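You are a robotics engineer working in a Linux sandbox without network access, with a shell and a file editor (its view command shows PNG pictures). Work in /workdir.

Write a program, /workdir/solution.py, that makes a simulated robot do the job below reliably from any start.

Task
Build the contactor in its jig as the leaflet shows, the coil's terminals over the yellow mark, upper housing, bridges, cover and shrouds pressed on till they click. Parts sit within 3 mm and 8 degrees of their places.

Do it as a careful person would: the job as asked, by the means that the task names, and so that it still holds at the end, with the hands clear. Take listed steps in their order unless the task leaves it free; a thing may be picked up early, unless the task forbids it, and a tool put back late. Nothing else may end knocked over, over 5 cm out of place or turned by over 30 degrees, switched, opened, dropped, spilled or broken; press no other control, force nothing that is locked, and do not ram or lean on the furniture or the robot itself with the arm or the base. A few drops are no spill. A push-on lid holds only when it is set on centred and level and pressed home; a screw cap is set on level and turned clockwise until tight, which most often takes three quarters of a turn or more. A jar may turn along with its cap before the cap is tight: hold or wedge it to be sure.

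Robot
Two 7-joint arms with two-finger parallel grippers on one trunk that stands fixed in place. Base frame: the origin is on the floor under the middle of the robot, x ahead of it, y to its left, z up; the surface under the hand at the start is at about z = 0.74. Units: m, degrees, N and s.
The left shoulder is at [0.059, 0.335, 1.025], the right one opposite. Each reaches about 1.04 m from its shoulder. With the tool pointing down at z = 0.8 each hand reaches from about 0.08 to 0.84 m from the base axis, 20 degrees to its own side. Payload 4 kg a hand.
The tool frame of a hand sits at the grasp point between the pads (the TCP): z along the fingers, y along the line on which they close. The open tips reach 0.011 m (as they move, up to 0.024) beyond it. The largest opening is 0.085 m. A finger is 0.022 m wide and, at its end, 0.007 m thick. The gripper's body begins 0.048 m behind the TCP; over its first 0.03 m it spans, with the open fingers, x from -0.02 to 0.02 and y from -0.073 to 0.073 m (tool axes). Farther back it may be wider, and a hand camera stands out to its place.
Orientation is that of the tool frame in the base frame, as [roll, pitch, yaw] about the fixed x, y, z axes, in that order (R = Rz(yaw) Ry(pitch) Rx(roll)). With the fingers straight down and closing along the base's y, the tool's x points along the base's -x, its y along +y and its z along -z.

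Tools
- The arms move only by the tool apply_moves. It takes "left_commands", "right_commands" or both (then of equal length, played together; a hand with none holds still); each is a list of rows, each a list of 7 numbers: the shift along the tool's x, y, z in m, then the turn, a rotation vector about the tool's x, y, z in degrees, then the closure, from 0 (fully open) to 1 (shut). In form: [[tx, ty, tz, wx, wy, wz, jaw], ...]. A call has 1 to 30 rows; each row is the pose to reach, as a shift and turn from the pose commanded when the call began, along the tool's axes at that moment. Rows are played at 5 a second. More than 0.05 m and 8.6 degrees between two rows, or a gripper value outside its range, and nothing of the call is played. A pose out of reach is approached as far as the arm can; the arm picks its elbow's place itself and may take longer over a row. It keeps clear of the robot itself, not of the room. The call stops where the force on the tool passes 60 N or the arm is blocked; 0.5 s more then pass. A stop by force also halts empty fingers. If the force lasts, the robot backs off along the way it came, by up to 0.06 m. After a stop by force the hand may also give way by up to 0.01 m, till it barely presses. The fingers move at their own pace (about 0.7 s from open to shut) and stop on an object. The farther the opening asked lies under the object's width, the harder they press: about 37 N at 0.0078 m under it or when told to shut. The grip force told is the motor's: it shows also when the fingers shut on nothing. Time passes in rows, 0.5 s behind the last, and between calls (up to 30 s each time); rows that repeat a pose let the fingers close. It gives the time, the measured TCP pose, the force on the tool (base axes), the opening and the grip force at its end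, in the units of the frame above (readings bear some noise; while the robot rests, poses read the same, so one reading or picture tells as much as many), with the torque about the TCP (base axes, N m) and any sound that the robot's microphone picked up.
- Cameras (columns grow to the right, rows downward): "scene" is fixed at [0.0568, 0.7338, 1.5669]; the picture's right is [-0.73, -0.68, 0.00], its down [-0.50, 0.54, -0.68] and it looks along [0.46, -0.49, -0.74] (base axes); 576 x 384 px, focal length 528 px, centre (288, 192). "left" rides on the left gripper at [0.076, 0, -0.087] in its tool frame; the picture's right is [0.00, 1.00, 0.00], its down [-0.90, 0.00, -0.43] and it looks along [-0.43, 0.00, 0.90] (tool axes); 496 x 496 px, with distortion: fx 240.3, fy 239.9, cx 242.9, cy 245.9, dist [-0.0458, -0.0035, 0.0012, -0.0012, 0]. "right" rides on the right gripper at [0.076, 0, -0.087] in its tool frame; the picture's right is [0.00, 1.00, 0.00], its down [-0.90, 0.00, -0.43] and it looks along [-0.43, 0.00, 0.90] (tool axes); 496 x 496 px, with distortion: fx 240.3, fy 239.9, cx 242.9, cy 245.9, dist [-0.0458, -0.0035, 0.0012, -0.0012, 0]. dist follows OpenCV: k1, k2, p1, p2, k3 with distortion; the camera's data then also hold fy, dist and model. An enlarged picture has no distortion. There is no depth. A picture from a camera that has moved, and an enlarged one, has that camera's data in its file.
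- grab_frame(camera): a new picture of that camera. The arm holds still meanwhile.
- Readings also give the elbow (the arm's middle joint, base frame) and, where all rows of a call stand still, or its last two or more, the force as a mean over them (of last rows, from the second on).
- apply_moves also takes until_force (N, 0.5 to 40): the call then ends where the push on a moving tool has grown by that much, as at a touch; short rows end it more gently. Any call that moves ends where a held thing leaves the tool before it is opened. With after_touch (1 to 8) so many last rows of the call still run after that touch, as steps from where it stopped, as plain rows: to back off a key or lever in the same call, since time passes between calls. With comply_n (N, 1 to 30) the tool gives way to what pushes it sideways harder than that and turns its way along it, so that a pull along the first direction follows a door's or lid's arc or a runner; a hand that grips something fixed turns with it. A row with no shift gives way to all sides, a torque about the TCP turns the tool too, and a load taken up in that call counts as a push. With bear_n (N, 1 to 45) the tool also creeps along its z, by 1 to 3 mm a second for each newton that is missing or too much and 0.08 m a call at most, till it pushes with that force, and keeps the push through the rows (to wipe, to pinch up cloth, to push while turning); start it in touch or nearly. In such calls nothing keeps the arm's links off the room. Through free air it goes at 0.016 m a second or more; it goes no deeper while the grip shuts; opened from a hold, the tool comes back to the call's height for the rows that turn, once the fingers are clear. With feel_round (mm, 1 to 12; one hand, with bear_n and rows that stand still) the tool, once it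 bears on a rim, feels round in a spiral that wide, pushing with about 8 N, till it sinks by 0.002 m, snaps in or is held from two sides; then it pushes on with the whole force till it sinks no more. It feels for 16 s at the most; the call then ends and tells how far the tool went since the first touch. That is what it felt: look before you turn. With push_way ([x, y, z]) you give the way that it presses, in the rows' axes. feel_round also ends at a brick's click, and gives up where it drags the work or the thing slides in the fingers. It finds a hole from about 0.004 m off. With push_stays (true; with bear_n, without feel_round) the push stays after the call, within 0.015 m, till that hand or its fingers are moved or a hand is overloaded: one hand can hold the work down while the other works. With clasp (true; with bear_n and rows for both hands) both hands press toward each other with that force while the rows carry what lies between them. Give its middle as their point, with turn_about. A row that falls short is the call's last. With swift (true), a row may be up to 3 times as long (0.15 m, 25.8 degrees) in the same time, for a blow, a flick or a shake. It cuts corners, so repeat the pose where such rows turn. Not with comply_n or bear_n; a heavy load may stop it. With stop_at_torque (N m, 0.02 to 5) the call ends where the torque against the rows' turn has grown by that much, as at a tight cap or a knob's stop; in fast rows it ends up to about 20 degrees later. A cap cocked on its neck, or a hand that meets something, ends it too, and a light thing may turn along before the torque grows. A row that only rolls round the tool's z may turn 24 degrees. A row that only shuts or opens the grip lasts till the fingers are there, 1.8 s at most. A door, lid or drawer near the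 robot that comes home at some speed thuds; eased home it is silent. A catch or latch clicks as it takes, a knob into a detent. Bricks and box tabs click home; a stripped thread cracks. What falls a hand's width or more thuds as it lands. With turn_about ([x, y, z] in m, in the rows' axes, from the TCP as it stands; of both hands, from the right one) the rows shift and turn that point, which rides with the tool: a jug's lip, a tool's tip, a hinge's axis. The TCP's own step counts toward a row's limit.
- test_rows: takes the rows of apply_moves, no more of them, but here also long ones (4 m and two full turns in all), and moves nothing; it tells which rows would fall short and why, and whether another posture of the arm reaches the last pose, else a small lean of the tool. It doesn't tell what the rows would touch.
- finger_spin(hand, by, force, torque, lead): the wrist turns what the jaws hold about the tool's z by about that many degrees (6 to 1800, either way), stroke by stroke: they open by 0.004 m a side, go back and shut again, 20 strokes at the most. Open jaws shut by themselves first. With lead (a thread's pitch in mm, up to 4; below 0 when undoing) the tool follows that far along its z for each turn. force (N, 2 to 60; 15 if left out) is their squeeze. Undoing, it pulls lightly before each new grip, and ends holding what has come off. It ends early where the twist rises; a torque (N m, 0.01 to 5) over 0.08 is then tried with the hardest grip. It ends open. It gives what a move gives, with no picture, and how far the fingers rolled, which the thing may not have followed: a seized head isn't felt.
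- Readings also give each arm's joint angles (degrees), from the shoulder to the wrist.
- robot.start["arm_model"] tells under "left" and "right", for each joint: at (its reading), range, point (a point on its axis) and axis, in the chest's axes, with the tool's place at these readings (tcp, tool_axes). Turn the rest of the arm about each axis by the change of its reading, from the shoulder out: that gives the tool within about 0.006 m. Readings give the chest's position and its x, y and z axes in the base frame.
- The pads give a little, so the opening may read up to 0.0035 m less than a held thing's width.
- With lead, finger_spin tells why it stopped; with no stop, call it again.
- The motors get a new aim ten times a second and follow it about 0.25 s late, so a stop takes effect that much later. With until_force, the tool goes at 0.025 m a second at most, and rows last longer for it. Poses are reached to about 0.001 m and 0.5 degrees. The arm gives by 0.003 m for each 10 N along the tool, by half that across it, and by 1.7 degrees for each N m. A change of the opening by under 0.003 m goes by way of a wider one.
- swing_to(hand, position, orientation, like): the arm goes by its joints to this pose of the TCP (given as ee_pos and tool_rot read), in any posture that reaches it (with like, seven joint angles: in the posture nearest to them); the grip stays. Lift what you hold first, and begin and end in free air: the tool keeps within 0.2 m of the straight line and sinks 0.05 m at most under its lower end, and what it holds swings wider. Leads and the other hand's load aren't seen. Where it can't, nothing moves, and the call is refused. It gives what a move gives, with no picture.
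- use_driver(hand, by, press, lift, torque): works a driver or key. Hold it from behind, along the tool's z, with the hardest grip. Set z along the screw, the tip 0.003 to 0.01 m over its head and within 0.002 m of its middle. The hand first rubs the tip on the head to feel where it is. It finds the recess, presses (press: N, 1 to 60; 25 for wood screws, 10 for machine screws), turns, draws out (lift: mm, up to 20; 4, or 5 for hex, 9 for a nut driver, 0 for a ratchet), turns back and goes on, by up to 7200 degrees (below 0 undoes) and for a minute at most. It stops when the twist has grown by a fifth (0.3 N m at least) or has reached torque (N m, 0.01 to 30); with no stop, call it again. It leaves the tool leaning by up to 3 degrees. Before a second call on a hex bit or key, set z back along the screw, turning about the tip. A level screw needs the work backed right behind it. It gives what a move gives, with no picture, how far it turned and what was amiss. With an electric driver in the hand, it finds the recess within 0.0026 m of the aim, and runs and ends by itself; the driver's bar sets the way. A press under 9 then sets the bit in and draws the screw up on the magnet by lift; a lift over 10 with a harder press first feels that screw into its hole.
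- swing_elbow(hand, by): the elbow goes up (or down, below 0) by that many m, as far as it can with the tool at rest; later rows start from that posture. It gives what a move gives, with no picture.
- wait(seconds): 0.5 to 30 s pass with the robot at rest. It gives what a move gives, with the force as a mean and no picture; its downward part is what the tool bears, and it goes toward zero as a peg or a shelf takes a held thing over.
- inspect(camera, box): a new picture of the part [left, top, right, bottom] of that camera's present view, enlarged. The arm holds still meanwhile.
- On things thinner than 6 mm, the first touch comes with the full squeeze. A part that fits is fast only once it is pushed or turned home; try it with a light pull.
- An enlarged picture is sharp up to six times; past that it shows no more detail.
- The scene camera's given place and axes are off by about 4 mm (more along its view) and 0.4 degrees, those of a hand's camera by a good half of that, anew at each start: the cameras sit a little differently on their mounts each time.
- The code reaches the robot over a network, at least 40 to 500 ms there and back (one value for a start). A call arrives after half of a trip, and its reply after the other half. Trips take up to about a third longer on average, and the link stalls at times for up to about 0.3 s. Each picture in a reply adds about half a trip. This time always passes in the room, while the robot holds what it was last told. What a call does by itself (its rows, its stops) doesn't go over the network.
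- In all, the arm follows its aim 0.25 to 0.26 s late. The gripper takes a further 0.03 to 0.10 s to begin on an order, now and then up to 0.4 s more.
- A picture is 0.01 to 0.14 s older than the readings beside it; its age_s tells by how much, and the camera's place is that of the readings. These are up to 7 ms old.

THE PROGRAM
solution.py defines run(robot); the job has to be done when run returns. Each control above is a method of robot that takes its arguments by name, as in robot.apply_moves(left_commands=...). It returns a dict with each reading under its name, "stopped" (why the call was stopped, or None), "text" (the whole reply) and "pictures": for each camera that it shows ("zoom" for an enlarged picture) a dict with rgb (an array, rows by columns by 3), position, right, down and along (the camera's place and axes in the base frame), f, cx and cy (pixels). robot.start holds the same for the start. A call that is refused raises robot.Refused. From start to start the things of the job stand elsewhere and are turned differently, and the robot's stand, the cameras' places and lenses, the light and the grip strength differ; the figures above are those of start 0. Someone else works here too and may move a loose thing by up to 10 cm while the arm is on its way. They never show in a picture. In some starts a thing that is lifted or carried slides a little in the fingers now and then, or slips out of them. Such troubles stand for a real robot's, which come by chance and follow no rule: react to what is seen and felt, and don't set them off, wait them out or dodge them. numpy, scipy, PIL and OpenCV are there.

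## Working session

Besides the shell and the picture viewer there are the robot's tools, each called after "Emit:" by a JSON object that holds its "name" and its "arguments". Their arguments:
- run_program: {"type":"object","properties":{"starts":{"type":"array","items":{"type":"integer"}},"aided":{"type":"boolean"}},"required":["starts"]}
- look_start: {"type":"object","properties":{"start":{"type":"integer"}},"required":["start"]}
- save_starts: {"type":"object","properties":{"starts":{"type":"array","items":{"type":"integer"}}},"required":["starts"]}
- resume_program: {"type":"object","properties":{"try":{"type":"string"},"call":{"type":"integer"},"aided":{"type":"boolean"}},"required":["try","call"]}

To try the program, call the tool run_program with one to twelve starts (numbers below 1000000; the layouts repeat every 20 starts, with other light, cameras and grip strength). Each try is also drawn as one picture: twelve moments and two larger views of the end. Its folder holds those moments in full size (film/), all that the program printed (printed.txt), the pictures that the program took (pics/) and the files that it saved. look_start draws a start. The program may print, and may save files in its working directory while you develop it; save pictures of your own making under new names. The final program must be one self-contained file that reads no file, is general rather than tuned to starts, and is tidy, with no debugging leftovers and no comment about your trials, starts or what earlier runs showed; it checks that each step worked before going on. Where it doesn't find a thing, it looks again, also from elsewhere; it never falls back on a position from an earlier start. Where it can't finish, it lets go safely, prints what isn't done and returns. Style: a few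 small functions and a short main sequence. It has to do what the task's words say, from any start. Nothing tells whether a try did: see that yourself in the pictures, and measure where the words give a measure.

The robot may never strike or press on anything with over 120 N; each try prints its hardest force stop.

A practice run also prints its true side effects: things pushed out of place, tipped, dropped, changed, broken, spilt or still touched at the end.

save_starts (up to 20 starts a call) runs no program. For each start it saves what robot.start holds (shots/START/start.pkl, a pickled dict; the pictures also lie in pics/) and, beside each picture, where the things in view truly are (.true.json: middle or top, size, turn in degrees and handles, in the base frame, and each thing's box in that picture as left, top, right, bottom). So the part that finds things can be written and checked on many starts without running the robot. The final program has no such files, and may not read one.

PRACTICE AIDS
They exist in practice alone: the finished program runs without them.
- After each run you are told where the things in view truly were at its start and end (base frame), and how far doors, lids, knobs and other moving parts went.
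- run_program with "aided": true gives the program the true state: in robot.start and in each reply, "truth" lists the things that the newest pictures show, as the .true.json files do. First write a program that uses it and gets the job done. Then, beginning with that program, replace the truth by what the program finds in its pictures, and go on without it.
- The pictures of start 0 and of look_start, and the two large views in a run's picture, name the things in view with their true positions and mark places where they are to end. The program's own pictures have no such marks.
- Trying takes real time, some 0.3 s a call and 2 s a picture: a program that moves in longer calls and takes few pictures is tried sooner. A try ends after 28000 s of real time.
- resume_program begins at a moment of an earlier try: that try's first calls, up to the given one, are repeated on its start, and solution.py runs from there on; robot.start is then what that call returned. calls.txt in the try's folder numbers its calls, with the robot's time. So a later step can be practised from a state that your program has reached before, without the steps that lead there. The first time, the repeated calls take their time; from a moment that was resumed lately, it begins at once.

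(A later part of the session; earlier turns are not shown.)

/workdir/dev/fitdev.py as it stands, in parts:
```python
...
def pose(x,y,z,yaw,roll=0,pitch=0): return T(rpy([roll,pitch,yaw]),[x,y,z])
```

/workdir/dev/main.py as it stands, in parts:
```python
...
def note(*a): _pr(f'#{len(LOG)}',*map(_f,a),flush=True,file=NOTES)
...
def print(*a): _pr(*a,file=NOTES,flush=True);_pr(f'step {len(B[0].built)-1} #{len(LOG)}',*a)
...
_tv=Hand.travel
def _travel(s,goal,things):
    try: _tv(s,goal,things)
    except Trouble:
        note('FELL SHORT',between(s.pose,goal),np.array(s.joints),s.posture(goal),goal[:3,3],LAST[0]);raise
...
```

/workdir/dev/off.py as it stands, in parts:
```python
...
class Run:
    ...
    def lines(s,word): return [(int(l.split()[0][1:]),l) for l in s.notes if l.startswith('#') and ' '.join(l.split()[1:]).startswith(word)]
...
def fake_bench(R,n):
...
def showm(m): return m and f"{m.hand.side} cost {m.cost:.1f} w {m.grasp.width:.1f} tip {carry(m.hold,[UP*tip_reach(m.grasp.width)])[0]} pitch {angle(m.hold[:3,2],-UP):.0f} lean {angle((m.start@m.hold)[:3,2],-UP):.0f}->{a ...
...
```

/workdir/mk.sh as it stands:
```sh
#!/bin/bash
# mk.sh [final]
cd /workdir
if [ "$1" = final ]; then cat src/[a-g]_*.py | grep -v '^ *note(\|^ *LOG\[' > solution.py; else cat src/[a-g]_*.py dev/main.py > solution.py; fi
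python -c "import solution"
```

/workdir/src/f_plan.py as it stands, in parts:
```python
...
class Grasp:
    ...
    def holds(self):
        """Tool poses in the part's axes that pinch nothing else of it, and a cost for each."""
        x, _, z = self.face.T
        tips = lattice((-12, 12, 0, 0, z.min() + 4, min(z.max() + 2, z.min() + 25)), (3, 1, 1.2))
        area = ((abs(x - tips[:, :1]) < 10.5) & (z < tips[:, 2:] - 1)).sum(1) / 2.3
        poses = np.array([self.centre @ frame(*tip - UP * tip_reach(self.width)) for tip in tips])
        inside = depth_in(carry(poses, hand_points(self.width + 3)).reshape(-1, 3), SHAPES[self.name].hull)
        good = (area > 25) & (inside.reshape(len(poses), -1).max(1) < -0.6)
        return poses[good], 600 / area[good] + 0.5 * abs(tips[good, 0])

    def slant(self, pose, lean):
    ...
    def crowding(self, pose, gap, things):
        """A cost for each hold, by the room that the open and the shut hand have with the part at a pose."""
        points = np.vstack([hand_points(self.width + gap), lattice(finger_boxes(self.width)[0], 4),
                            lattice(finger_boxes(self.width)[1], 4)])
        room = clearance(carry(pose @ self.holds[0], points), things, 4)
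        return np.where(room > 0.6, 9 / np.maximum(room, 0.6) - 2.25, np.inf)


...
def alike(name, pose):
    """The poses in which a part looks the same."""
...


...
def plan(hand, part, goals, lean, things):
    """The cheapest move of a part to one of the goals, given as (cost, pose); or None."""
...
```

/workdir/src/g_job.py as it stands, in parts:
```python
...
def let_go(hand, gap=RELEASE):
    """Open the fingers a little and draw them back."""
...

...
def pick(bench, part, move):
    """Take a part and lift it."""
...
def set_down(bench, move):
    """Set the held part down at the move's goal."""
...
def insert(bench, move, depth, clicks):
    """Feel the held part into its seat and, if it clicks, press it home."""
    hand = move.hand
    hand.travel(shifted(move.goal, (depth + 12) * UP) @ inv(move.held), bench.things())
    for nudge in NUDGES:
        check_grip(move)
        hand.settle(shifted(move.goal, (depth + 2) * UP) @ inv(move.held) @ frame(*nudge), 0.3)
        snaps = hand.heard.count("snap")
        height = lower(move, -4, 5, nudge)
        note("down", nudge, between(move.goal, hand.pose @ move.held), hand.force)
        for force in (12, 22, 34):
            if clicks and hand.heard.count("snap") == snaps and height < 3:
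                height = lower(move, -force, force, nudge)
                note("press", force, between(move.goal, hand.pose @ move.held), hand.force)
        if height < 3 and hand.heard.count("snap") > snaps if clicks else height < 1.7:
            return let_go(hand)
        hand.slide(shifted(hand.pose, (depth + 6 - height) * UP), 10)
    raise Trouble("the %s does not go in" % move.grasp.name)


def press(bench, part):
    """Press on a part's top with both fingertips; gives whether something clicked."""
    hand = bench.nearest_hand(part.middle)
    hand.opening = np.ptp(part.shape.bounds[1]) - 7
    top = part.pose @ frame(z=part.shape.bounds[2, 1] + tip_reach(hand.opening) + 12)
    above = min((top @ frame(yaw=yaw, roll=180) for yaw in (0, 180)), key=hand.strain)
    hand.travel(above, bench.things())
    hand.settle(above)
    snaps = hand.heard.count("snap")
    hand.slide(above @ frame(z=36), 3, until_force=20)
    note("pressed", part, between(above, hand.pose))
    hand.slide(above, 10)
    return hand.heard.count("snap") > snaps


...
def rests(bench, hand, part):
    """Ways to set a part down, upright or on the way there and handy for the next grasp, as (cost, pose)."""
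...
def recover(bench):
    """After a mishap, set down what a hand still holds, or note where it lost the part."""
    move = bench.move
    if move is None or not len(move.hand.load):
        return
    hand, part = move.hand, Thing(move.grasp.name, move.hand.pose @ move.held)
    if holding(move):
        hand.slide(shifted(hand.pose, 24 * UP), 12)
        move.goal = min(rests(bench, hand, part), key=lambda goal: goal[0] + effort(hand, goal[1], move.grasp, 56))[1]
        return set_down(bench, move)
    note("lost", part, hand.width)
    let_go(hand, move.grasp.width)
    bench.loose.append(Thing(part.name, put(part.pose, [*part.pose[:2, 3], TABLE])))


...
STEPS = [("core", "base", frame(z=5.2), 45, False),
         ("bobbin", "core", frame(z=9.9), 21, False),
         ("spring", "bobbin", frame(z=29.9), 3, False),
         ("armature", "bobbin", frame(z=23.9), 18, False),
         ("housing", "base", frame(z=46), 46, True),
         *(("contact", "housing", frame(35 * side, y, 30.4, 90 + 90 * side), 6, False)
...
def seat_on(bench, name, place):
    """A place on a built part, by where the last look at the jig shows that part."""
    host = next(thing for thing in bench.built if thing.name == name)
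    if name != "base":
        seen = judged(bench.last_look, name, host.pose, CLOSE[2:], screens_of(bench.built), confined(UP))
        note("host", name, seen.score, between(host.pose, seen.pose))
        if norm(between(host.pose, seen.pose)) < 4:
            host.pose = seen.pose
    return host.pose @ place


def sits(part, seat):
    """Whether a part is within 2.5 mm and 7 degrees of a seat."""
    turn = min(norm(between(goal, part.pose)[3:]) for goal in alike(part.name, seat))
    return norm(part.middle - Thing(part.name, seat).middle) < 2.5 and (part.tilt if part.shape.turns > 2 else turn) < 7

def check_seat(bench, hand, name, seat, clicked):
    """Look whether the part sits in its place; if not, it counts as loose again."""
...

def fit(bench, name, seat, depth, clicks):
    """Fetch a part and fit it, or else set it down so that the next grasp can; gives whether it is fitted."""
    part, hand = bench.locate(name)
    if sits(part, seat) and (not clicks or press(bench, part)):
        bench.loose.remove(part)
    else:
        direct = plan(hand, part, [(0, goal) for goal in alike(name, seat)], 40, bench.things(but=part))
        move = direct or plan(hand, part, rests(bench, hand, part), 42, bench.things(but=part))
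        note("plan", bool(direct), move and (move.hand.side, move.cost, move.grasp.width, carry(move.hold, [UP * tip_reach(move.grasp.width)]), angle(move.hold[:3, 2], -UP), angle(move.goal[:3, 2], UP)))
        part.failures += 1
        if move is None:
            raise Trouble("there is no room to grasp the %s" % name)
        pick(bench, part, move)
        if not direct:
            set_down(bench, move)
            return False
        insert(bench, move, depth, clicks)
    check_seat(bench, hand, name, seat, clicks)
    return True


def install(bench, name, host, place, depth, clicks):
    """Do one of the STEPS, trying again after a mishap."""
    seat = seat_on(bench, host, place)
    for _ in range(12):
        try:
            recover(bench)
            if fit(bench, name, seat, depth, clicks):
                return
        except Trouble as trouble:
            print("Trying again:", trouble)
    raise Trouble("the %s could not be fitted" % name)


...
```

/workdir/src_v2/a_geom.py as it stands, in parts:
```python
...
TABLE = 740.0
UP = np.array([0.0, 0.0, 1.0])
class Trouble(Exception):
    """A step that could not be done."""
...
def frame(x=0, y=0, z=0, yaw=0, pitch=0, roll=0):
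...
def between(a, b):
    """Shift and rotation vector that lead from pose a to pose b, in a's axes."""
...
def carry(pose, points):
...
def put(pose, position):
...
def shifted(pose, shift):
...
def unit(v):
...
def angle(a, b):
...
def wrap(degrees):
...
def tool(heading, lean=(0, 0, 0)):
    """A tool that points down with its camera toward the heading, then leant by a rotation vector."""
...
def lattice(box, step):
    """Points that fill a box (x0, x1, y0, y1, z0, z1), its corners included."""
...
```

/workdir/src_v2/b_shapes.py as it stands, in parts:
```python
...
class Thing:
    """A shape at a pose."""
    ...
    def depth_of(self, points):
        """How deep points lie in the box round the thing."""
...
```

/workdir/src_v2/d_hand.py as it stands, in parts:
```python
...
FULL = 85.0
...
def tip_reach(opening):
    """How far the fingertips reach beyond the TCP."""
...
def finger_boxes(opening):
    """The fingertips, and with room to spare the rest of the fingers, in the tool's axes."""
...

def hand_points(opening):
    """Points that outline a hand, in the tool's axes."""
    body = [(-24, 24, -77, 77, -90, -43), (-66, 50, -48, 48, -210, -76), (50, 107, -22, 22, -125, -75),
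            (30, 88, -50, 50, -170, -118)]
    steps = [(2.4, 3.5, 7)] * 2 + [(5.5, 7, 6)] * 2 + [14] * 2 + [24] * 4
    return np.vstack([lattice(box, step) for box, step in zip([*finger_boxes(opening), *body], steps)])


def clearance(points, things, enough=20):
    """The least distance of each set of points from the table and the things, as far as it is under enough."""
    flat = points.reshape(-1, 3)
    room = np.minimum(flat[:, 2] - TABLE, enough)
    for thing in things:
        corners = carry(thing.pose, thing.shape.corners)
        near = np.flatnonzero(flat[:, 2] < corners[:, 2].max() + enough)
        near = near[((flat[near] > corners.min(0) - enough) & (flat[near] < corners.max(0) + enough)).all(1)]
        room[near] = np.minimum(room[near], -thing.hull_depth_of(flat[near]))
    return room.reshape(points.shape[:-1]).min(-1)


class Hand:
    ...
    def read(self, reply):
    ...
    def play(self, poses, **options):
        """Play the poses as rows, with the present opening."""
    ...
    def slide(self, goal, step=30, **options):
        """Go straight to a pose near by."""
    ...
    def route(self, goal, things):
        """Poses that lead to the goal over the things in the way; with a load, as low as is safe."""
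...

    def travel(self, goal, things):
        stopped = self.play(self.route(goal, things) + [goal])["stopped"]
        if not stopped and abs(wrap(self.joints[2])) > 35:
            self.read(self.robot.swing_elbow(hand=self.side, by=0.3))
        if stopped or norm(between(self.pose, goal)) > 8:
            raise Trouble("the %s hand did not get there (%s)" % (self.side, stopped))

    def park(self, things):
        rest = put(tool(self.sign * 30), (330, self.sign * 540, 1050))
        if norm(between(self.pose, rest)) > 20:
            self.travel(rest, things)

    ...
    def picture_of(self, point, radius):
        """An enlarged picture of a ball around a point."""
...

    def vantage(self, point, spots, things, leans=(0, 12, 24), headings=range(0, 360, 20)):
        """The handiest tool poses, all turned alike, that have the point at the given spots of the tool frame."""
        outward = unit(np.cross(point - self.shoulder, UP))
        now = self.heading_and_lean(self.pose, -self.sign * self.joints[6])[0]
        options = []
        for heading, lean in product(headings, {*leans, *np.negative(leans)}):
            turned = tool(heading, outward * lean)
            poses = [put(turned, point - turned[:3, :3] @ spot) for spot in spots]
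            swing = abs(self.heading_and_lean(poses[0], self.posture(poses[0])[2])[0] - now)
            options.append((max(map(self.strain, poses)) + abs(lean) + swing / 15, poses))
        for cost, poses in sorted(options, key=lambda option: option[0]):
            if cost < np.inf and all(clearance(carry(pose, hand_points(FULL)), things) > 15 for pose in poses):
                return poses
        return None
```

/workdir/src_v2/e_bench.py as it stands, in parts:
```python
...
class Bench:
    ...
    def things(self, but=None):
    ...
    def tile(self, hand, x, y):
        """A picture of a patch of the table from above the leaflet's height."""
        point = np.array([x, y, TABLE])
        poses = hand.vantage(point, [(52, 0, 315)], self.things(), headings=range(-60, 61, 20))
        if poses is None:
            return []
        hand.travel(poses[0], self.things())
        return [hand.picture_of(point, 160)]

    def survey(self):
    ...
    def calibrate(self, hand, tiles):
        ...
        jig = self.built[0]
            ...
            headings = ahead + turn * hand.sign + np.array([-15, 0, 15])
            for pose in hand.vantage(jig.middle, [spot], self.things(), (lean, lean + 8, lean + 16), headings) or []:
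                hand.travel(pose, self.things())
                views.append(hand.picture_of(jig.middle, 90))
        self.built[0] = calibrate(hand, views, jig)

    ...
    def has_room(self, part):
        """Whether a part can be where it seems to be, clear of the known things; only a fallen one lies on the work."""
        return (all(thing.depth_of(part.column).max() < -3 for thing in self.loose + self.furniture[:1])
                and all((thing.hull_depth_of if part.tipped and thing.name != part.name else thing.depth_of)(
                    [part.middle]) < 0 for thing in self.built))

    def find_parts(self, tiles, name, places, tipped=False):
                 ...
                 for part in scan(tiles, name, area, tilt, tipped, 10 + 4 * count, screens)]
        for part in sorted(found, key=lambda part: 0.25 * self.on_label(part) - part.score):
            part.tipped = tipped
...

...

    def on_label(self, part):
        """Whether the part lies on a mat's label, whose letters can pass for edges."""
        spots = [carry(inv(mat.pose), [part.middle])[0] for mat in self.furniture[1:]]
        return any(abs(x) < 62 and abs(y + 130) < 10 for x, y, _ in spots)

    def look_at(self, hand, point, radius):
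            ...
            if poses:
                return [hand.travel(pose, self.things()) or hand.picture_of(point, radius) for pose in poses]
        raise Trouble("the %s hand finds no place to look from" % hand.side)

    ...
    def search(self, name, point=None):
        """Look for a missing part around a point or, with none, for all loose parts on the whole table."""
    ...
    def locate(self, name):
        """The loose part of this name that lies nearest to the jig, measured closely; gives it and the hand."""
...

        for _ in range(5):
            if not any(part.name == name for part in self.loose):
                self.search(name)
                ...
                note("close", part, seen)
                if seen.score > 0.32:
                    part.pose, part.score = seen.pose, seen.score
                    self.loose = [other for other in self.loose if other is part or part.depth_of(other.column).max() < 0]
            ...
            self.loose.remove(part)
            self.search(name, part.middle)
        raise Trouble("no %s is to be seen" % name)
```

Emit:
{"name": "run_program", "arguments": {"starts": [5], "aided": true}}

```text
start 5: the program ran to its end; ended at 186 s after 70 calls; force stops 0; side effects: none; picture: runs/016_start5/film.png
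truly, at the start (base frame, m): magnet core middle [0.687, 0.152, 0.763], turned 165.0 degrees; blue bobbin middle [0.446, 0.006, 0.756], turned 52.0 degrees; return spring middle [0.603, 0.231, 0.754], turned 104.0 degrees; red armature middle [0.463, 0.36, 0.774], turned 59.0 degrees; fixed contact middle [0.588, -0.344, 0.755], turned -150.0 degrees; fixed contact middle [0.447, -0.072, 0.747], turned 72.0 degrees; fixed contact middle [0.483, -0.321, 0.755], turned 157.0 degrees; fixed contact middle [0.42, 0.078, 0.747], turned -3.0 degrees; fixed contact middle [0.704, -0.196, 0.749], turned 22.0 degrees; fixed contact middle [0.385, -0.441, 0.747], turned -70.0 degrees; upper housing middle [0.713, 0.059, 0.76], turned 104.0 degrees; contact bridge middle [0.46, 0.088, 0.747], turned 98.0 degrees; contact bridge middle [0.61, -0.218, 0.755], turned 109.0 degrees; contact bridge middle [0.635, -0.155, 0.751], turned -91.0 degrees; arc cover middle [0.687, 0.28, 0.759], turned 125.0 degrees; terminal shroud middle [0.673, -0.247, 0.759], turned 101.0 degrees
truly, at the end (base frame, m): magnet core middle [0.687, 0.152, 0.763], turned 165.0 degrees; blue bobbin middle [0.446, 0.006, 0.756], turned 52.0 degrees; return spring middle [0.603, 0.231, 0.754], turned 104.0 degrees; red armature middle [0.463, 0.36, 0.774], turned 59.0 degrees; fixed contact middle [0.588, -0.344, 0.755], turned -150.0 degrees; fixed contact middle [0.447, -0.072, 0.747], turned 72.0 degrees; fixed contact middle [0.483, -0.321, 0.755], turned 157.0 degrees; fixed contact middle [0.42, 0.078, 0.747], turned -3.0 degrees; fixed contact middle [0.704, -0.196, 0.749], turned 22.0 degrees; fixed contact middle [0.385, -0.441, 0.747], turned -70.0 degrees; upper housing middle [0.713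, 0.059, 0.76], turned 104.0 degrees; contact bridge middle [0.46, 0.088, 0.747], turned 98.0 degrees; contact bridge middle [0.61, -0.218, 0.755], turned 109.0 degrees; contact bridge middle [0.635, -0.155, 0.751], turned -91.0 degrees; arc cover middle [0.687, 0.28, 0.759], turned 125.0 degrees; terminal shroud middle [0.673, -0.247, 0.759], turned 101.0 degrees
step 0 #30 Not fitted: core, bobbin, spring, armature, housing, contact, contact, contact, contact, contact, contact, bridge, bridge, bridge, cover, shroud, shroud
```

```bash
cd /workdir; cut -c1-600 runs/016_start5/notes.txt
```

```text
#0 right 33 [-67.7   7.1 -33.2  99.5   4.   74.4   3.8] (476.25 74.36 7.21) [ 0.5 -0.6  0.3 -0.  -0.2  0.1]
#0 left 20 [-47.8   8.7  -7.5  95.7   1.1  75.8 100.3] (495.56 75.72 -100.62) [-0.2  1.4 -1.3  0.1 -0.1 -0.2]
#1 left 7 [-31.8  31.4  -9.3  62.7   5.2  86.3  83.3] (628.63 86.00 -86.37) [ 1.3 -1.7  0.3  0.   0.3  0.2]
#2 left 7 [-24.4  40.9  -9.4  48.6   5.6  78.9  77.2] (667.98 78.16 -80.23) [-1.5  1.   0.8  0.  -0.1  0.1]
#3 left 8 [ -9.1  34.2 -10.8  61.6   5.8  72.7  59.8] (632.58 72.49 -63.22) [ 0.7  0.1 -0.2 -0.   0.  -0.1]
#4 left 6 [-11.4  23.1 -11.5  75.9   4.4  81.1  60.3] (583.58 81.21 -63.02) [ 1.4 -1.1  1.1 -0.2 -0.3 -0.2]
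#5 left 7 [-17.3  -3.4 -10.4 108.1  -0.5  75.2  66.7] (436.99 75.19 -65.22) [-2.3  1.3  0.  -0.1  0.1  0.3]
#6 left 7 [  3.8   4.6 -31.4 100.6   2.3  75.6  24.4] (473.87 75.17 -25.98) [ 0.8 -0.7  1.2  0.2  0.  -0.1]
#7 left 7 [  5.   30.4 -28.2  67.9  13.7  85.1  29.1] (611.68 84.02 -38.68) [-0.  -0.  -1.8  0.3  0.  -0.1]
#8 left 7 [  3.1  39.5 -25.6  55.   17.6  76.4  35.9] (652.71 75.10 -45.41) [-0.5 -0.2  1.4 -0.3  0.2 -0. ]
#10 left 17 [-37.7   5.4   0.6 100.4  -0.1  74.4   8.3] (476.25 74.36 -7.21) [ 1.2  0.3 -1.7  0.1  0.3  0.1]
#10 right 4 [-68.1   1.8 -33.8 103.4   1.3  75.2  13.8] (456.06 75.01 14.44) [-0.2  0.7  0.3  0.2  0.2 -0.2]
#11 right 7 [-42.4  28.6 -36.2  72.6  16.6  83.9 -12. ] (590.29 81.83 0.89) [-0.9  2.4 -0.4  0.1 -0.   0.2]
#12 right 6 [-27.5  35.9 -24.4  61.9  15.8  73.  -14.2] (629.37 71.49 -5.30) [ 0.2 -0.7  0.7 -0.2  0.1  0.1]
#13 right 7 [-10.5  32.4 -25.4  67.9  16.1  70.5 -34.1] (611.39 69.37 -23.85) [ 0.5  0.3  1.   0.1 -0.3 -0.3]
#14 right 6 [-13.8  22.2 -26.4  79.5   9.6  80.4 -32.5] (565.87 79.72 -24.79) [-1.6 -0.5  0.1 -0.2 -0.  -0. ]
#15 right 7 [-21.3  -7.  -24.3 110.4  -2.8  76.4 -22.2] (423.98 75.58 -28.56) [ 0.6 -1.9  1.5  0.3  0.3  0. ]
#16 right 8 [  1.1  10.8 -51.1  97.4   8.8  76.  -73.3] (489.62 75.54 -64.62) [ 1.5 -0.3 -0.9  0.1 -0.1  0.4]
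#17 right 7 [  6.4  34.1 -42.5  66.   22.3  87.6 -64.6] (616.59 84.57 -48.78) [-0.6  0.7  0.6  0.  -0.1 -0.1]
#18 right 6 [ 12.4  38.2 -18.4  56.   13.   75.6 -47.8] (650.57 74.73 -41.55) [ 0.3 -1.   0.5 -0.   0.3 -0. ]
#20 right 22 [ 14.4  55.7 -41.1  59.1  34.2  75.7  55.3] (640.82 70.75 74.11) [ 0.8 -1.1 -1.   0.2  0.1 -0.2]
#21 right 8 [ 22.6  40.9 -12.4  44.6   8.1  95.   44.2] (683.26 95.35 47.76) [-0.1  0.7 -0.4  0.1 -0.   0. ]
#22 right 9 [25.  32.5 -6.  98.5  5.4 31.3 11.9] (488.58 31.44 15.93) [ 1.1 -0.3 -0.6 -0.1  0.1  0.1]
#23 right 17 [ 40.1  49.   18.   62.6 -14.2  70.5 -67.9] (633.55 69.56 -76.81) [ 0.4  0.8 -0.1  0.1 -0.1 -0.2]
#24 right 8 [ 52.4  32.8  21.7  96.3 -18.4  31.8 -81.7] (502.16 30.73 -103.20) [-0.4  0.6  1.2  0.   0.1  0.1]
#25 right 20 [  5.1   5.7  48.5 101.8  -4.7  74.5  14.5] (476.25 74.36 7.21) [ 1.2 -0.7 -0.7 -0.2 -0.1 -0.1]
#25 left 22 [ 21.8  57.6 -35.3  51.8  30.1  77.8  59.6] (663.95 74.62 -74.14) [ 1.1 -0.4  1.3 -0.1  0.1  0.1]
#26 left 8 [32.  45.5  2.8 35.7 -1.8 98.7 49.1] (703.04 99.58 -47.64) [-1.1  0.9 -1.4 -0.3 -0.  -0.1]
#27 left 9 [38.2 35.1  7.8 93.8 -9.1 33.8 23.6] (511.25 33.46 -15.86) [ 0.2 -1.9 -0.3  0.1  0.3 -0.2]
#28 left 17 [ 48.   54.   31.7  56.1 -26.   76.  -62.1] (656.65 73.23 76.74) [-0.4  1.5  0.8 -0.1  0.1 -0. ]
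#29 left 7 [ 64.8  35.2  34.3 100.7 -35.4  30.5 -67.3] (484.90 26.74 104.54) [-0.3 -0.7  0.6  0.3  0.1  0. ]
#30 (<base 0.58 (590.0 -24.8 769.7) yaw -89.9 tilt 0.0>) ([ 2.4  0.3  0.9 -0.4  0.  -0. ] [ 2.5 -1.7  2.2 -0.1 -0.1  0.2]) ((armature 0.58) (bobbin 0.50) (cover 0.56) (housing 0.54) (bridge 0.72) (bridge 0.70) (bridge 0.62) (contact 0.73) (contact 0.72) (contact 0.68) (contact 0.67) (contact 0.66) (contact 0.63) (spring 0.67) (shroud 0.78) (shroud 0.74) (core 0.59))
#30 left 21 [ 21.2   7.7  68.1 101.8  -7.4  75.4  18.3] (476.25 74.36 -7.21) [ 1.5  0.8  1.7 -0.  -0.1  0.2]
Not fitted: core, bobbin, spring, armature, housing, contact, contact, contact, contact, contact, contact, bridge, bridge, bridge, cover, shroud, shroud
#30 real 228.18 cpu 49.50
```

```bash
cd /workdir; python - <<'E'
import glob,re,collections
for f in sorted(glob.glob('runs/01[45]*/notes.txt')):
    name=None;L=[l.rstrip() for l in open(f)];first=False
    for i,l in enumerate(L):
        w=l.split()
        if len(w)>3 and w[1]=='==': name=w[3]
        if len(w)>3 and w[1]=='picked': first=True
        if len(w)>3 and w[1]=='in':
            if first and (abs(float(w[4]))>0.7 or float(w[5])<0.35):
                print(f[5:15],name,w[0],w[3:],'|',' | '.join(x[:62] for x in L[i+1:i+3] if not x.startswith('Try')))
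                if 'slid' in L[i+1]: print('      ',L[i+3][:150])
            first=False
E
```

```text
014_start4 spring #49 ['24.70', '0.00', '0.32', '0.32'] | #49 ! 276.40 None stopped in row 4 (left hand): the force on t | #49 down (0 0) [ 0.2  0.5 -0.4 -0.1 -0.1  0.2] [-0.6  0.9  0.5
014_start4 housing #63 ['55.90', '-2.00', '0.22', '-0.05'] | #63 ! 361.20 None stopped in row 5 (left hand): the force on t
       #63 set down [ 0.2  0.6 16.1  0.  -0.2  0.2] [0.1 0.7 0.2]
014_start4 contact #140 ['14.00', '0.00', '0.28', '0.28'] | #140 ! 907.50 None stopped in row 5 (left hand): the force on  | #140 down (0 0) [ 0.9 -0.1  2.1  0.1  0.2 -0.2] [-0.6  0.7  1.
014_start4 bridge #171 ['12.40', '-1.00', '0.78', '0.69'] | #171 ! 1110.30 snap | #171 down (0 0) [ 0.4 -0.2 -0.8 -0.3 -0.1 -0.1] [1.4 0.1 3.1] 
014_start4 shroud #192 ['56.00', '-1.20', '0.72', '0.60'] | #192 ! 1247.50 None stopped in row 7 (right hand): the force o | #192 down (0 0) [ 0.  -0.1  3.5  0.2  0.3 -0.4] [0.7 0.5 0.6] 
015_start0 spring #49 ['24.50', '1.40', '0.32', '0.22'] | #49 set down [-0.9 -1.1 -3.1 -0.1  0.  -0.1] [0.  0.4 0.5]
       #51 close <spring 1.00 (487.2 368.3 750.9) yaw 139.9 tilt 0.1> <spring 0.61 (486.9 368.5 754.0) yaw 29.5 tilt 0.0>
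015_start0 armature #61 ['46.10', '-1.20', '0.39', '0.37'] | #61 down (0 0) [ 0.9 -0.5 10.9  0.1 -0.3  0.2] [-0.4  0.3  0.3 | #62 in hand 46.10 -0.60 0.42 0.42
015_start0 contact #133 ['14.00', '-1.20', '0.74', '0.62'] | #133 down (0 0) [ 0.5  0.4  3.1 -0.2  0.2  0.4] [-0.3 -0.1  0. | #134 in hand 14.00 -1.20 0.57 0.52
015_start0 bridge #175 ['12.00', '5.60', '0.52', '0.44'] | #175 set down [-0.3  0.8 -0.5  0.   0.3 -0.5] [-0.2  0.1  0.8]
       #177 close <bridge 1.00 (485.8 -59.9 754.1) yaw 19.5 tilt 0.3> <bridge 0.64 (485.6 -59.5 755.9) yaw -160.6 tilt 0.7>
015_start0 bridge #180 ['12.00', '5.40', '0.54', '0.45'] | #180 set down [-1.1 -0.9  1.1 -0.1 -0.1  0.4] [-0.3 -0.4 -0.1]
       #182 close <bridge 1.00 (487.0 -59.4 755.7) yaw -159.6 tilt 0.2> <bridge 0.67 (487.1 -59.6 755.7) yaw -159.2 tilt 0.4>
015_start3 core #35 ['13.90', '-4.00', '0.55', '0.33'] | #35 set down [-0.3 -0.5  0.3  0.2 -0.1  0. ] [-0.5  0.1  0.2]
       #37 close <core 1.00 (500.5 -275.3 763.0) yaw 100.0 tilt 0.2> <core 0.42 (500.9 -275.5 762.7) yaw -80.2 tilt 0.0>
015_start3 spring #55 ['24.70', '0.00', '0.23', '0.23'] | #55 down (0 0) [ 0.4  0.3 -0.2  0.  -0.   0.2] [-0.1  0.2  0.3 | #57 placed 0.63 [0.1 0.4 1.1 1.  0.3 0.8]
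015_start3 housing #69 ['55.60', '-3.20', '0.35', '0.20'] | #69 set down [ 1.1 -2.   5.7 -0.2  0.  -0.3] [-0.1  0.4 -0.6]
       #71 close <housing 1.00 (489.0 116.5 774.3) yaw 79.7 tilt 0.2> <housing 0.61 (489.2 116.8 768.6) yaw -100.5 tilt 0.0>
015_start7 bridge #140 ['12.10', '-7.80', '0.45', '0.41'] | #140 ! 937.00 snap | #140 down (0 0) [-0.3  0.7 -0.6  0.4 -0.  -0.1] [-0.7 -0.9  4.
```

```bash
cd /workdir; python - <<'E'
import sys;sys.path.insert(0,'dev');from ed import *
cut('d_hand.py','    def travel(','    def park(','''    def travel(self, goal, things, within=8):
        """Go to a pose; where there is room, raise an elbow that has strayed."""
        stopped = self.play(self.route(goal, things) + [goal])["stopped"]
        roomy = not len(self.load) and clearance(carry(self.pose, hand_points(FULL)), things, 40) > 35
        if not stopped and roomy and abs(wrap(self.joints[2])) > 35:
            self.read(self.robot.swing_elbow(hand=self.side, by=0.3))
            note("swung", between(self.pose, goal), self.joints[2])
        if not stopped and norm(between(self.pose, goal)) > 8:
            stopped = self.play(self.route(goal, things) + [goal])["stopped"]
        if stopped or norm(between(self.pose, goal)) > within:
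            raise Trouble("the %s hand did not get there (%s)" % (self.side, stopped))

''')
sub('d_hand.py',('self.travel(rest, things)','self.travel(rest, things, 100)'),
('''    def vantage(''','''    def view_from(self, pose, point, radius, things):
        """Go to a pose, or as near as the arm gets, and picture a ball around a point."""
        self.travel(pose, things, 100)
        return self.picture_of(point, radius)

    def vantage('''),
('''                return poses
        return None''','''                return poses
        return []'''))
sub('e_bench.py',
('''        if poses is None:
            return []
        hand.travel(poses[0], self.things())
        return [hand.picture_of(point, 160)]
''','''        return [hand.view_from(pose, point, 160, self.things()) for pose in poses]
'''),
('''headings) or []:
                hand.travel(pose, self.things())
                views.append(hand.picture_of(jig.middle, 90))
''','''headings):
                views.append(hand.view_from(pose, jig.middle, 90, self.things()))
'''),
('[hand.travel(pose, self.things()) or hand.picture_of(point, radius) for pose in poses]','[hand.view_from(pose, point, radius, self.things()) for pose in poses]'),
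('''        return (all(thing.depth_of(part.column).max() < -3 for thing in self.loose + self.furniture[:1])
                and all((thing.hull_depth_of if part.tipped and thing.name != part.name else thing.depth_of)(
                    [part.middle]) < 0 for thing in self.built))
''','''        return all(thing.depth_of(part.column).max() < -3 for thing in self.loose + self.furniture[:1]) and not self.is_built(part)

    def is_built(self, part):
        """Whether a part seems to be where the work is; only a fallen one can lie in its hollows."""
        return any((thing.hull_depth_of if part.tipped and thing.name != part.name else thing.depth_of)([part.middle]) > 0
                   for thing in self.built)
'''),
('"""Whether a part can be where it seems to be, clear of the known things; only a fallen one lies on the work."""','"""Whether a part can be where it seems to be, clear of the known things."""'),
('0.25 * self.on_label(part)','0.25 * self.doubtful(part)'),
('''    def on_label(self, part):
        """Whether the part lies on a mat's label, whose letters can pass for edges."""
        spots = [carry(inv(mat.pose), [part.middle])[0] for mat in self.furniture[1:]]
        return any(abs(x) < 62 and abs(y + 130) < 10 for x, y, _ in spots)
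''','''    def doubtful(self, part):
        """Whether the letters of a mat's label, or a fitted part of the same kind, could pass for this part."""
        spots = [carry(inv(mat.pose), [part.middle])[0] for mat in self.furniture[1:]]
        return (any(abs(x) < 62 and abs(y + 130) < 10 for x, y, _ in spots)
                or any(thing.name == part.name and thing.depth_of(part.column).max() > -5 for thing in self.built))
'''),
('''        for _ in range(5):
            if not any''','''        for look in range(6):
            if not any'''),
('''                if seen.score > 0.32:
''','''                seen.tipped = True
                if seen.score > 0.32 and not self.is_built(seen):
'''),
('self.search(name, part.middle)','self.search(name, None if look == 3 else part.middle)'),
)
sub('f_plan.py',('''        points = np.vstack([hand_points(self.width + gap), lattice(finger_boxes(self.width)[0], 4),
                            lattice(finger_boxes(self.width)[1], 4)])
''','''        points = np.vstack([hand_points(self.width + gap), *(lattice(box, 5) for box in finger_boxes(self.width)[:4])])
'''))
sub('g_job.py',
('''        if height < 3 and hand.heard.count("snap") > snaps if clicks else height < 1.7:
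            return let_go(hand)
''','''        if height < 7 and hand.heard.count("snap") > snaps if clicks else height < 1.7:
            let_go(hand)
            return clicks and height < 3
'''),
('"""Feel the held part into its seat and, if it clicks, press it home."""','"""Feel the held part into its seat and, if it clicks, press it home; gives whether it surely has latched."""'),
('''    """Press on a part's top with both fingertips; gives whether something clicked."""''','''    """Press on a part's top with both fingertips."""'''),
('''    snaps = hand.heard.count("snap")
    hand.slide(above @ frame(z=36)''','''    hand.slide(above @ frame(z=36)'''),
('''    hand.slide(above, 10)
    return hand.heard.count("snap") > snaps
''','''    hand.slide(above, 10)
'''),
('''    bench.loose.append(Thing(part.name, put(part.pose, [*part.pose[:2, 3], TABLE])))
''','''    back = (move.start - part.pose)[:2, 3]
    spot = part.pose[:2, 3] + unit(back) * min(norm(back), 50)  # the hand stops some way past where the part fell
    bench.loose.append(Thing(part.name, put(part.pose, [*spot, TABLE])))
'''),
('''    return host.pose @ place
''','''    return host.pose @ place


def centred(bench, seat):
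    """A seat drawn toward the jig's axis, for a part that must pass both its loose host and the housings."""
    return shifted(seat, 0.4 * (bench.built[0].pose - seat)[:3, 3] * [1, 1, 0])
'''),
('''    seat = seat_on(bench, host, place)
''','''    seat = seat_on(bench, host, place)
    if name in ("bobbin", "armature"):
        seat = centred(bench, seat)
'''),
)
cut('g_job.py','def fit(','def install(','''def fit(bench, name, seat, depth, clicks):
    """Fetch a part and fit it, or else set it down so that the next grasp can; gives whether it is fitted."""
    part, hand = bench.locate(name)
    if sits(part, seat):
        if clicks:
            press(bench, part)
        bench.loose.remove(part)
        check_seat(bench, hand, name, seat, clicks)
        return True
    direct = plan(hand, part, [(0, goal) for goal in alike(name, seat)], 40, bench.things(but=part))
    move = direct or plan(hand, part, rests(bench, hand, part), 42, bench.things(but=part))
    note("plan", bool(direct), move and (move.hand.side, move.cost, move.grasp.width, carry(move.hold, [UP * tip_reach(move.grasp.width)]), angle(move.hold[:3, 2], -UP), angle(move.goal[:3, 2], UP)))
    part.failures += 1
    if move is None:
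        raise Trouble("there is no room to grasp the %s" % name)
    pick(bench, part, move)
    if direct:
        check_seat(bench, hand, name, seat, insert(bench, move, depth, clicks))
    else:
        set_down(bench, move)
    return bool(direct)


''')
s=open('dev/main.py').read().replace('def _travel(s,goal,things):\n    try: _tv(s,goal,things)','def _travel(s,goal,*a):\n    try: _tv(s,goal,*a)');open('dev/main.py','w').write(s)
E
python - <<'E'
exec(open('/workdir/dev/off.py').read())
print(finger_boxes(20))
for run in ('015_start6','015_start7','015_start0','015_start1'):
  R=Run(run)
  for k in range(17):
    name=STEPS[k][0];n=R.lines(f'== {k} ')[0][0]
    c=[x for x in R.lines('plan') if x[0]>n][0];n=c[0]+1
    B=fake_bench(R,n);part=min((p for p in B.loose if p.name==name),key=lambda p:norm(p.middle-R[n].tool[:3,3]))
    host=[t for t in B.built if t.name==STEPS[k][1]][0];seat=host.pose@STEPS[k][2]
    h=min(B.hands,key=lambda h:norm(part.middle-h.shoulder))
    if k in (9,10,11,12,13,14,15,16):
        m=plan(h,part,[(0,g) for g in alike(name,seat)],40,B.things(but=part));print(run,k,name,c[1][9:70],'=>',showm(m),flush=True)
E
```

```text
[[[-11.    11.  ]
  [-17.   -10.  ]
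  [ 17.15  24.15]]

 [[-11.    11.  ]
  [ 10.    17.  ]
  [ 17.15  24.15]]

 [[-11.    11.  ]
  [-24.   -10.  ]
  [-13.85  16.15]]

 [[-11.    11.  ]
  [ 10.    24.  ]
  [-13.85  16.15]]

 [[-21.    21.  ]
  [-46.     0.  ]
  [-45.   -13.85]]

 [[-21.    21.  ]
  [  0.    46.  ]
  [-45.   -13.85]]]
015_start6 9 contact  True (right 39.29 13.60 [[ 0.  -4.4 11.3]] 37.50 0.00) => right cost 37.0 w 13.6 tip [ 0.    4.53 11.94] pitch 23 lean 22->23 goal tilt 0
015_start6 10 contact  True (right 36.73 13.60 [[ 0.   4.4 11.3]] 37.50 0.00) => right cost 34.1 w 13.6 tip [ 0.    4.53 11.94] pitch 23 lean 22->22 goal tilt 0
015_start6 11 bridge  True (right 7.20 12.00 [[0.  0.  4.7]] 0.00 0.00) => right cost 7.2 w 12.0 tip [0.   0.   4.72] pitch 0 lean 0->0 goal tilt 0
015_start6 12 bridge  True (right 13.89 12.00 [[ 0.  -3.   5.8]] 0.00 0.00) => right cost 13.9 w 12.0 tip [ 0.   -3.    5.84] pitch 0 lean 1->0 goal tilt 0
015_start6 13 bridge  True (right 9.89 12.00 [[0.  3.  5.8]] 0.00 0.00) => right cost 9.9 w 12.0 tip [0.   3.   5.84] pitch 0 lean 0->0 goal tilt 0
015_start6 14 cover  True (left 2.70 55.60 [[0.  0.  7.3]] 0.00 0.00) => left cost 2.7 w 55.6 tip [0.   0.   7.32] pitch 0 lean 0->0 goal tilt 0
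015_start6 15 shroud  True (right 12.96 55.80 [[-6.  0. 11.]] 0.00 0.00) => right cost 13.0 w 55.8 tip [-6.  0. 11.] pitch 0 lean 9->0 goal tilt 0
015_start6 16 shroud  True (right 19.83 55.80 [[ 6.4  0.  10.2]] 22.50 0.00) => right cost 22.5 w 55.8 tip [-4.17  0.   12.23] pitch 23 lean 24->22 goal tilt 0
015_start7 9 contact  True (right 36.35 13.60 [[ 0.  -3.8 12.7]] 30.00 0.00) => right cost 37.0 w 13.6 tip [ 0.   -3.77 12.67] pitch 30 lean 30->30 goal tilt 0
015_start7 10 contact  True (right 33.07 13.60 [[ 0.   4.4 11.3]] 37.50 0.00) => right cost 32.7 w 13.6 tip [ 0.    4.36 11.65] pitch 30 lean 30->30 goal tilt 0
015_start7 11 bridge  True (left 6.63 12.00 [[0.  0.  4.7]] 0.00 0.00) => left cost 6.6 w 12.0 tip [0.   0.   4.72] pitch 0 lean 0->0 goal tilt 0
015_start7 12 bridge  True (left 10.52 12.00 [[ 0.  -3.   5.8]] 0.00 0.00) => left cost 10.5 w 12.0 tip [ 0.   -3.    5.84] pitch 0 lean 0->0 goal tilt 0
015_start7 13 bridge  True (right 19.42 12.00 [[0.  3.1 5.7]] 7.50 0.00) => right cost 19.7 w 12.0 tip [0.   3.14 5.73] pitch 8 lean 7->7 goal tilt 0
015_start7 14 cover  True (left 10.27 55.60 [[ 0.1  0.  11.4]] 15.00 0.00) => left cost 10.3 w 55.6 tip [ 0.13  0.   11.39] pitch 15 lean 15->15 goal tilt 0
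015_start7 15 shroud  True (right 30.79 55.80 [[ 4.   0.  12.7]] 30.00 0.00) => right cost 30.6 w 55.8 tip [ 3.42  0.   11.77] pitch 30 lean 30->30 goal tilt 0
015_start7 16 shroud  True (right 28.50 55.80 [[-6.6  0.  12.4]] 30.00 0.00) => right cost 35.4 w 55.8 tip [-11.23   0.    16.39] pitch 30 lean 30->30 goal tilt 0
015_start0 9 contact  True (right 31.44 13.60 [[ 0.  -4.4 11.3]] 37.50 0.00) => right cost 31.2 w 13.6 tip [ 0.   -4.36 11.65] pitch 30 lean 26->30 goal tilt 0
015_start0 10 contact  True (right 31.69 13.60 [[ 0.   4.4 11.3]] 37.50 0.00) => right cost 32.0 w 13.6 tip [ 0.    7.52 12.18] pitch 38 lean 37->37 goal tilt 0
015_start0 11 bridge  True (left 7.06 12.00 [[0.  0.  4.7]] 0.00 0.00) => left cost 7.1 w 12.0 tip [0.   0.   4.72] pitch 0 lean 0->0 goal tilt 0
015_start0 12 bridge  True (right 21.93 12.00 [[0.  3.1 7.2]] 7.50 0.00) => right cost 21.8 w 12.0 tip [0.   2.96 6.09] pitch 8 lean 14->7 goal tilt 0
015_start0 13 bridge  True (right 15.82 12.00 [[0.  3.1 5.7]] 7.50 0.00) => right cost 15.8 w 12.0 tip [0.   3.14 5.73] pitch 8 lean 7->7 goal tilt 0
015_start0 14 cover  True (left 6.22 52.60 [[ 0.   0.  10.8]] 0.00 0.00) => left cost 6.2 w 52.6 tip [ 0.    0.   10.81] pitch 0 lean 11->0 goal tilt 0
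015_start0 15 shroud  True (right 14.90 55.80 [[-5.1  0.  10.4]] 7.50 0.00) => right cost 14.9 w 55.8 tip [-5.06  0.   10.35] pitch 8 lean 11->7 goal tilt 0
015_start0 16 shroud  True (right 15.04 55.80 [[ 8.1  0.  10.9]] 15.00 0.00) => right cost 17.0 w 55.8 tip [10.66  0.   12.83] pitch 15 lean 14->15 goal tilt 0
015_start1 9 contact  True (right 33.53 13.60 [[ 0.   3.8 12.7]] 30.00 0.00) => right cost 35.0 w 13.6 tip [ 0.    7.54 12.14] pitch 30 lean 30->30 goal tilt 0
015_start1 10 contact  True (right 33.38 13.60 [[ 0.   4.4 11.3]] 37.50 0.00) => right cost 31.4 w 13.6 tip [ 0.   -4.36 11.65] pitch 30 lean 30->30 goal tilt 0
015_start1 11 bridge  True (right 23.86 12.00 [[ 0.  -2.8  7.6]] 22.50 0.00) => right cost 23.9 w 12.0 tip [ 0.   -2.83  7.6 ] pitch 23 lean 23->23 goal tilt 0
015_start1 12 bridge  True (right 21.00 12.00 [[0.  6.  7.5]] 15.00 0.00) => right cost 21.0 w 12.0 tip [0.   5.97 7.49] pitch 15 lean 15->15 goal tilt 0
015_start1 13 bridge  True (right 26.79 12.00 [[0.  3.  6.1]] 7.50 0.00) => right cost 26.6 w 12.0 tip [0.   2.96 6.09] pitch 8 lean 16->8 goal tilt 0
015_start1 14 cover  True (left 4.64 52.60 [[ 0.   0.  10.8]] 0.00 0.00) => left cost 4.6 w 52.6 tip [ 0.    0.   10.81] pitch 0 lean 1->0 goal tilt 0
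015_start1 15 shroud  True (right 7.99 55.80 [[-6.  0. 11.]] 0.00 0.00) => right cost 8.0 w 55.8 tip [-6.  0. 11.] pitch 0 lean 0->0 goal tilt 0
015_start1 16 shroud  False (right 220.77 55.80 [[-1.   0.  14.6]] 135.00 100.74) => None
```

```bash
cd /workdir; python - <<'E'
import sys;sys.path.insert(0,'dev');from ed import *
cut('d_hand.py','def hand_points(','def clearance(','''def finger_points(opening):
    return np.vstack([lattice(box, step) for box, step in zip(finger_boxes(opening), [(2.4, 3.5, 7)] * 2 + [(5.5, 7, 6)] * 2)])


def hand_points(opening):
    """Points that outline a hand, in the tool's axes."""
    body = [(-24, 24, -77, 77, -90, -43), (-66, 50, -48, 48, -210, -76), (50, 107, -22, 22, -125, -75),
            (30, 88, -50, 50, -170, -118)]
    return np.vstack([finger_points(opening), *(lattice(box, 14) for box in finger_boxes(opening)[4:]),
                      *(lattice(box, 24) for box in body)])


''')
sub('f_plan.py',('*(lattice(box, 5) for box in finger_boxes(self.width)[:4])','finger_points(self.width)'))
E
python - <<'E'
exec(open('/workdir/dev/off.py').read())
for run in ('015_start6','015_start7','015_start0','015_start1'):
  R=Run(run)
  for k in (9,10):
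    name=STEPS[k][0];n=R.lines(f'== {k} ')[0][0]
    c=[x for x in R.lines('plan') if x[0]>n][0];n=c[0]+1
    B=fake_bench(R,n);part=min((p for p in B.loose if p.name==name),key=lambda p:norm(p.middle-R[n].tool[:3,3]))
    host=[t for t in B.built if t.name==STEPS[k][1]][0];seat=host.pose@STEPS[k][2]
    h=min(B.hands,key=lambda h:norm(part.middle-h.shoulder))
    m=plan(h,part,[(0,g) for g in alike(name,seat)],40,B.things(but=part));print(run,k,name,c[1][9:70],'=>',showm(m),flush=True)
E
grep -n "== 16" -A30 runs/015_start1/notes.txt | cut -c1-170; ./mk.sh
```

```text
015_start6 9 contact  True (right 39.29 13.60 [[ 0.  -4.4 11.3]] 37.50 0.00) => right cost 37.5 w 13.6 tip [ 0.    4.53 11.94] pitch 23 lean 22->23 goal tilt 0
015_start6 10 contact  True (right 36.73 13.60 [[ 0.   4.4 11.3]] 37.50 0.00) => right cost 34.8 w 13.6 tip [ 0.    4.36 11.65] pitch 30 lean 30->30 goal tilt 0
015_start7 9 contact  True (right 36.35 13.60 [[ 0.  -3.8 12.7]] 30.00 0.00) => right cost 37.0 w 13.6 tip [ 0.   -3.77 12.67] pitch 30 lean 30->30 goal tilt 0
015_start7 10 contact  True (right 33.07 13.60 [[ 0.   4.4 11.3]] 37.50 0.00) => right cost 32.7 w 13.6 tip [ 0.    4.36 11.65] pitch 30 lean 30->30 goal tilt 0
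015_start0 9 contact  True (right 31.44 13.60 [[ 0.  -4.4 11.3]] 37.50 0.00) => right cost 31.2 w 13.6 tip [ 0.   -4.36 11.65] pitch 30 lean 26->30 goal tilt 0
015_start0 10 contact  True (right 31.69 13.60 [[ 0.   4.4 11.3]] 37.50 0.00) => right cost 32.0 w 13.6 tip [ 0.    4.42 11.3 ] pitch 38 lean 37->37 goal tilt 0
015_start1 9 contact  True (right 33.53 13.60 [[ 0.   3.8 12.7]] 30.00 0.00) => right cost 35.4 w 13.6 tip [ 0.    3.77 12.67] pitch 30 lean 30->30 goal tilt 0
015_start1 10 contact  True (right 33.38 13.60 [[ 0.   4.4 11.3]] 37.50 0.00) => right cost 31.4 w 13.6 tip [ 0.   -4.36 11.65] pitch 30 lean 30->30 goal tilt 0
166:#153 == 16 shroud 1137.00
167-#153 host housing 0.41 [-0.1 -0.2 -0.  -0.  -0.  -0.1]
168-#155 close <shroud 0.68 (333.7 -167.1 752.8) yaw 81.4 tilt 11.2> <shroud 0.10 (343.7 -155.6 746.1) yaw -91.0 tilt 15.2>
169-#156 search shroud [ 333.7 -167.1  752.8] (<shroud 0.63 (359.7 -138.0 753.1) yaw -99.7 tilt 178.0>)
170-#158 close <shroud 0.63 (359.7 -138.0 753.1) yaw -99.7 tilt 178.0> <shroud 0.54 (360.2 -138.2 752.3) yaw 80.0 tilt 179.3>
171-#158 plan False (right 220.77 55.80 [[-1.   0.  14.6]] 135.00 100.74)
172-#159 last look 0.38 0.42
173-#159 picked 55.90 55.80 [0.3 0.2 0.5] [ 0.3  0.1 -0.4  0.1  0.2 -0.3]
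174-#160 set down [ 0.1 -0.2 -0.4 -0.  -0.2 -0. ] [ 0.6 -1.1  1.7]
175-#162 close <shroud 1.00 (398.5 -211.6 758.2) yaw 119.5 tilt 101.0> <shroud 0.52 (400.7 -216.0 754.8) yaw 118.9 tilt 80.7>
176-#162 plan True (right 50.59 55.80 [[-9.7  0.  10.7]] 30.00 0.00)
177-#163 last look 0.33 0.17
178-#163 picked 55.60 55.80 [-0.1 -0.1 -0.2] [-0.2  0.1  0.3  0.   0.3 -0.2]
179-#165 in hand 55.60 -0.20 0.62 0.62
180-#165 ! 1245.70 snap stopped in row 7 (right hand): the force on the tool changed by as much as was asked; the 
181-#165 down (0 0) [-0.4  0.2 -0.4  0.  -0.1  0. ] [-1.2 -1.7  1.3]
182-#167 placed 0.55 [ 0.6  0.2  0.5  0.6 -1.7 -0.3]
183-The contactor is built.
184-#167 real 1693.57 cpu 175.93
```

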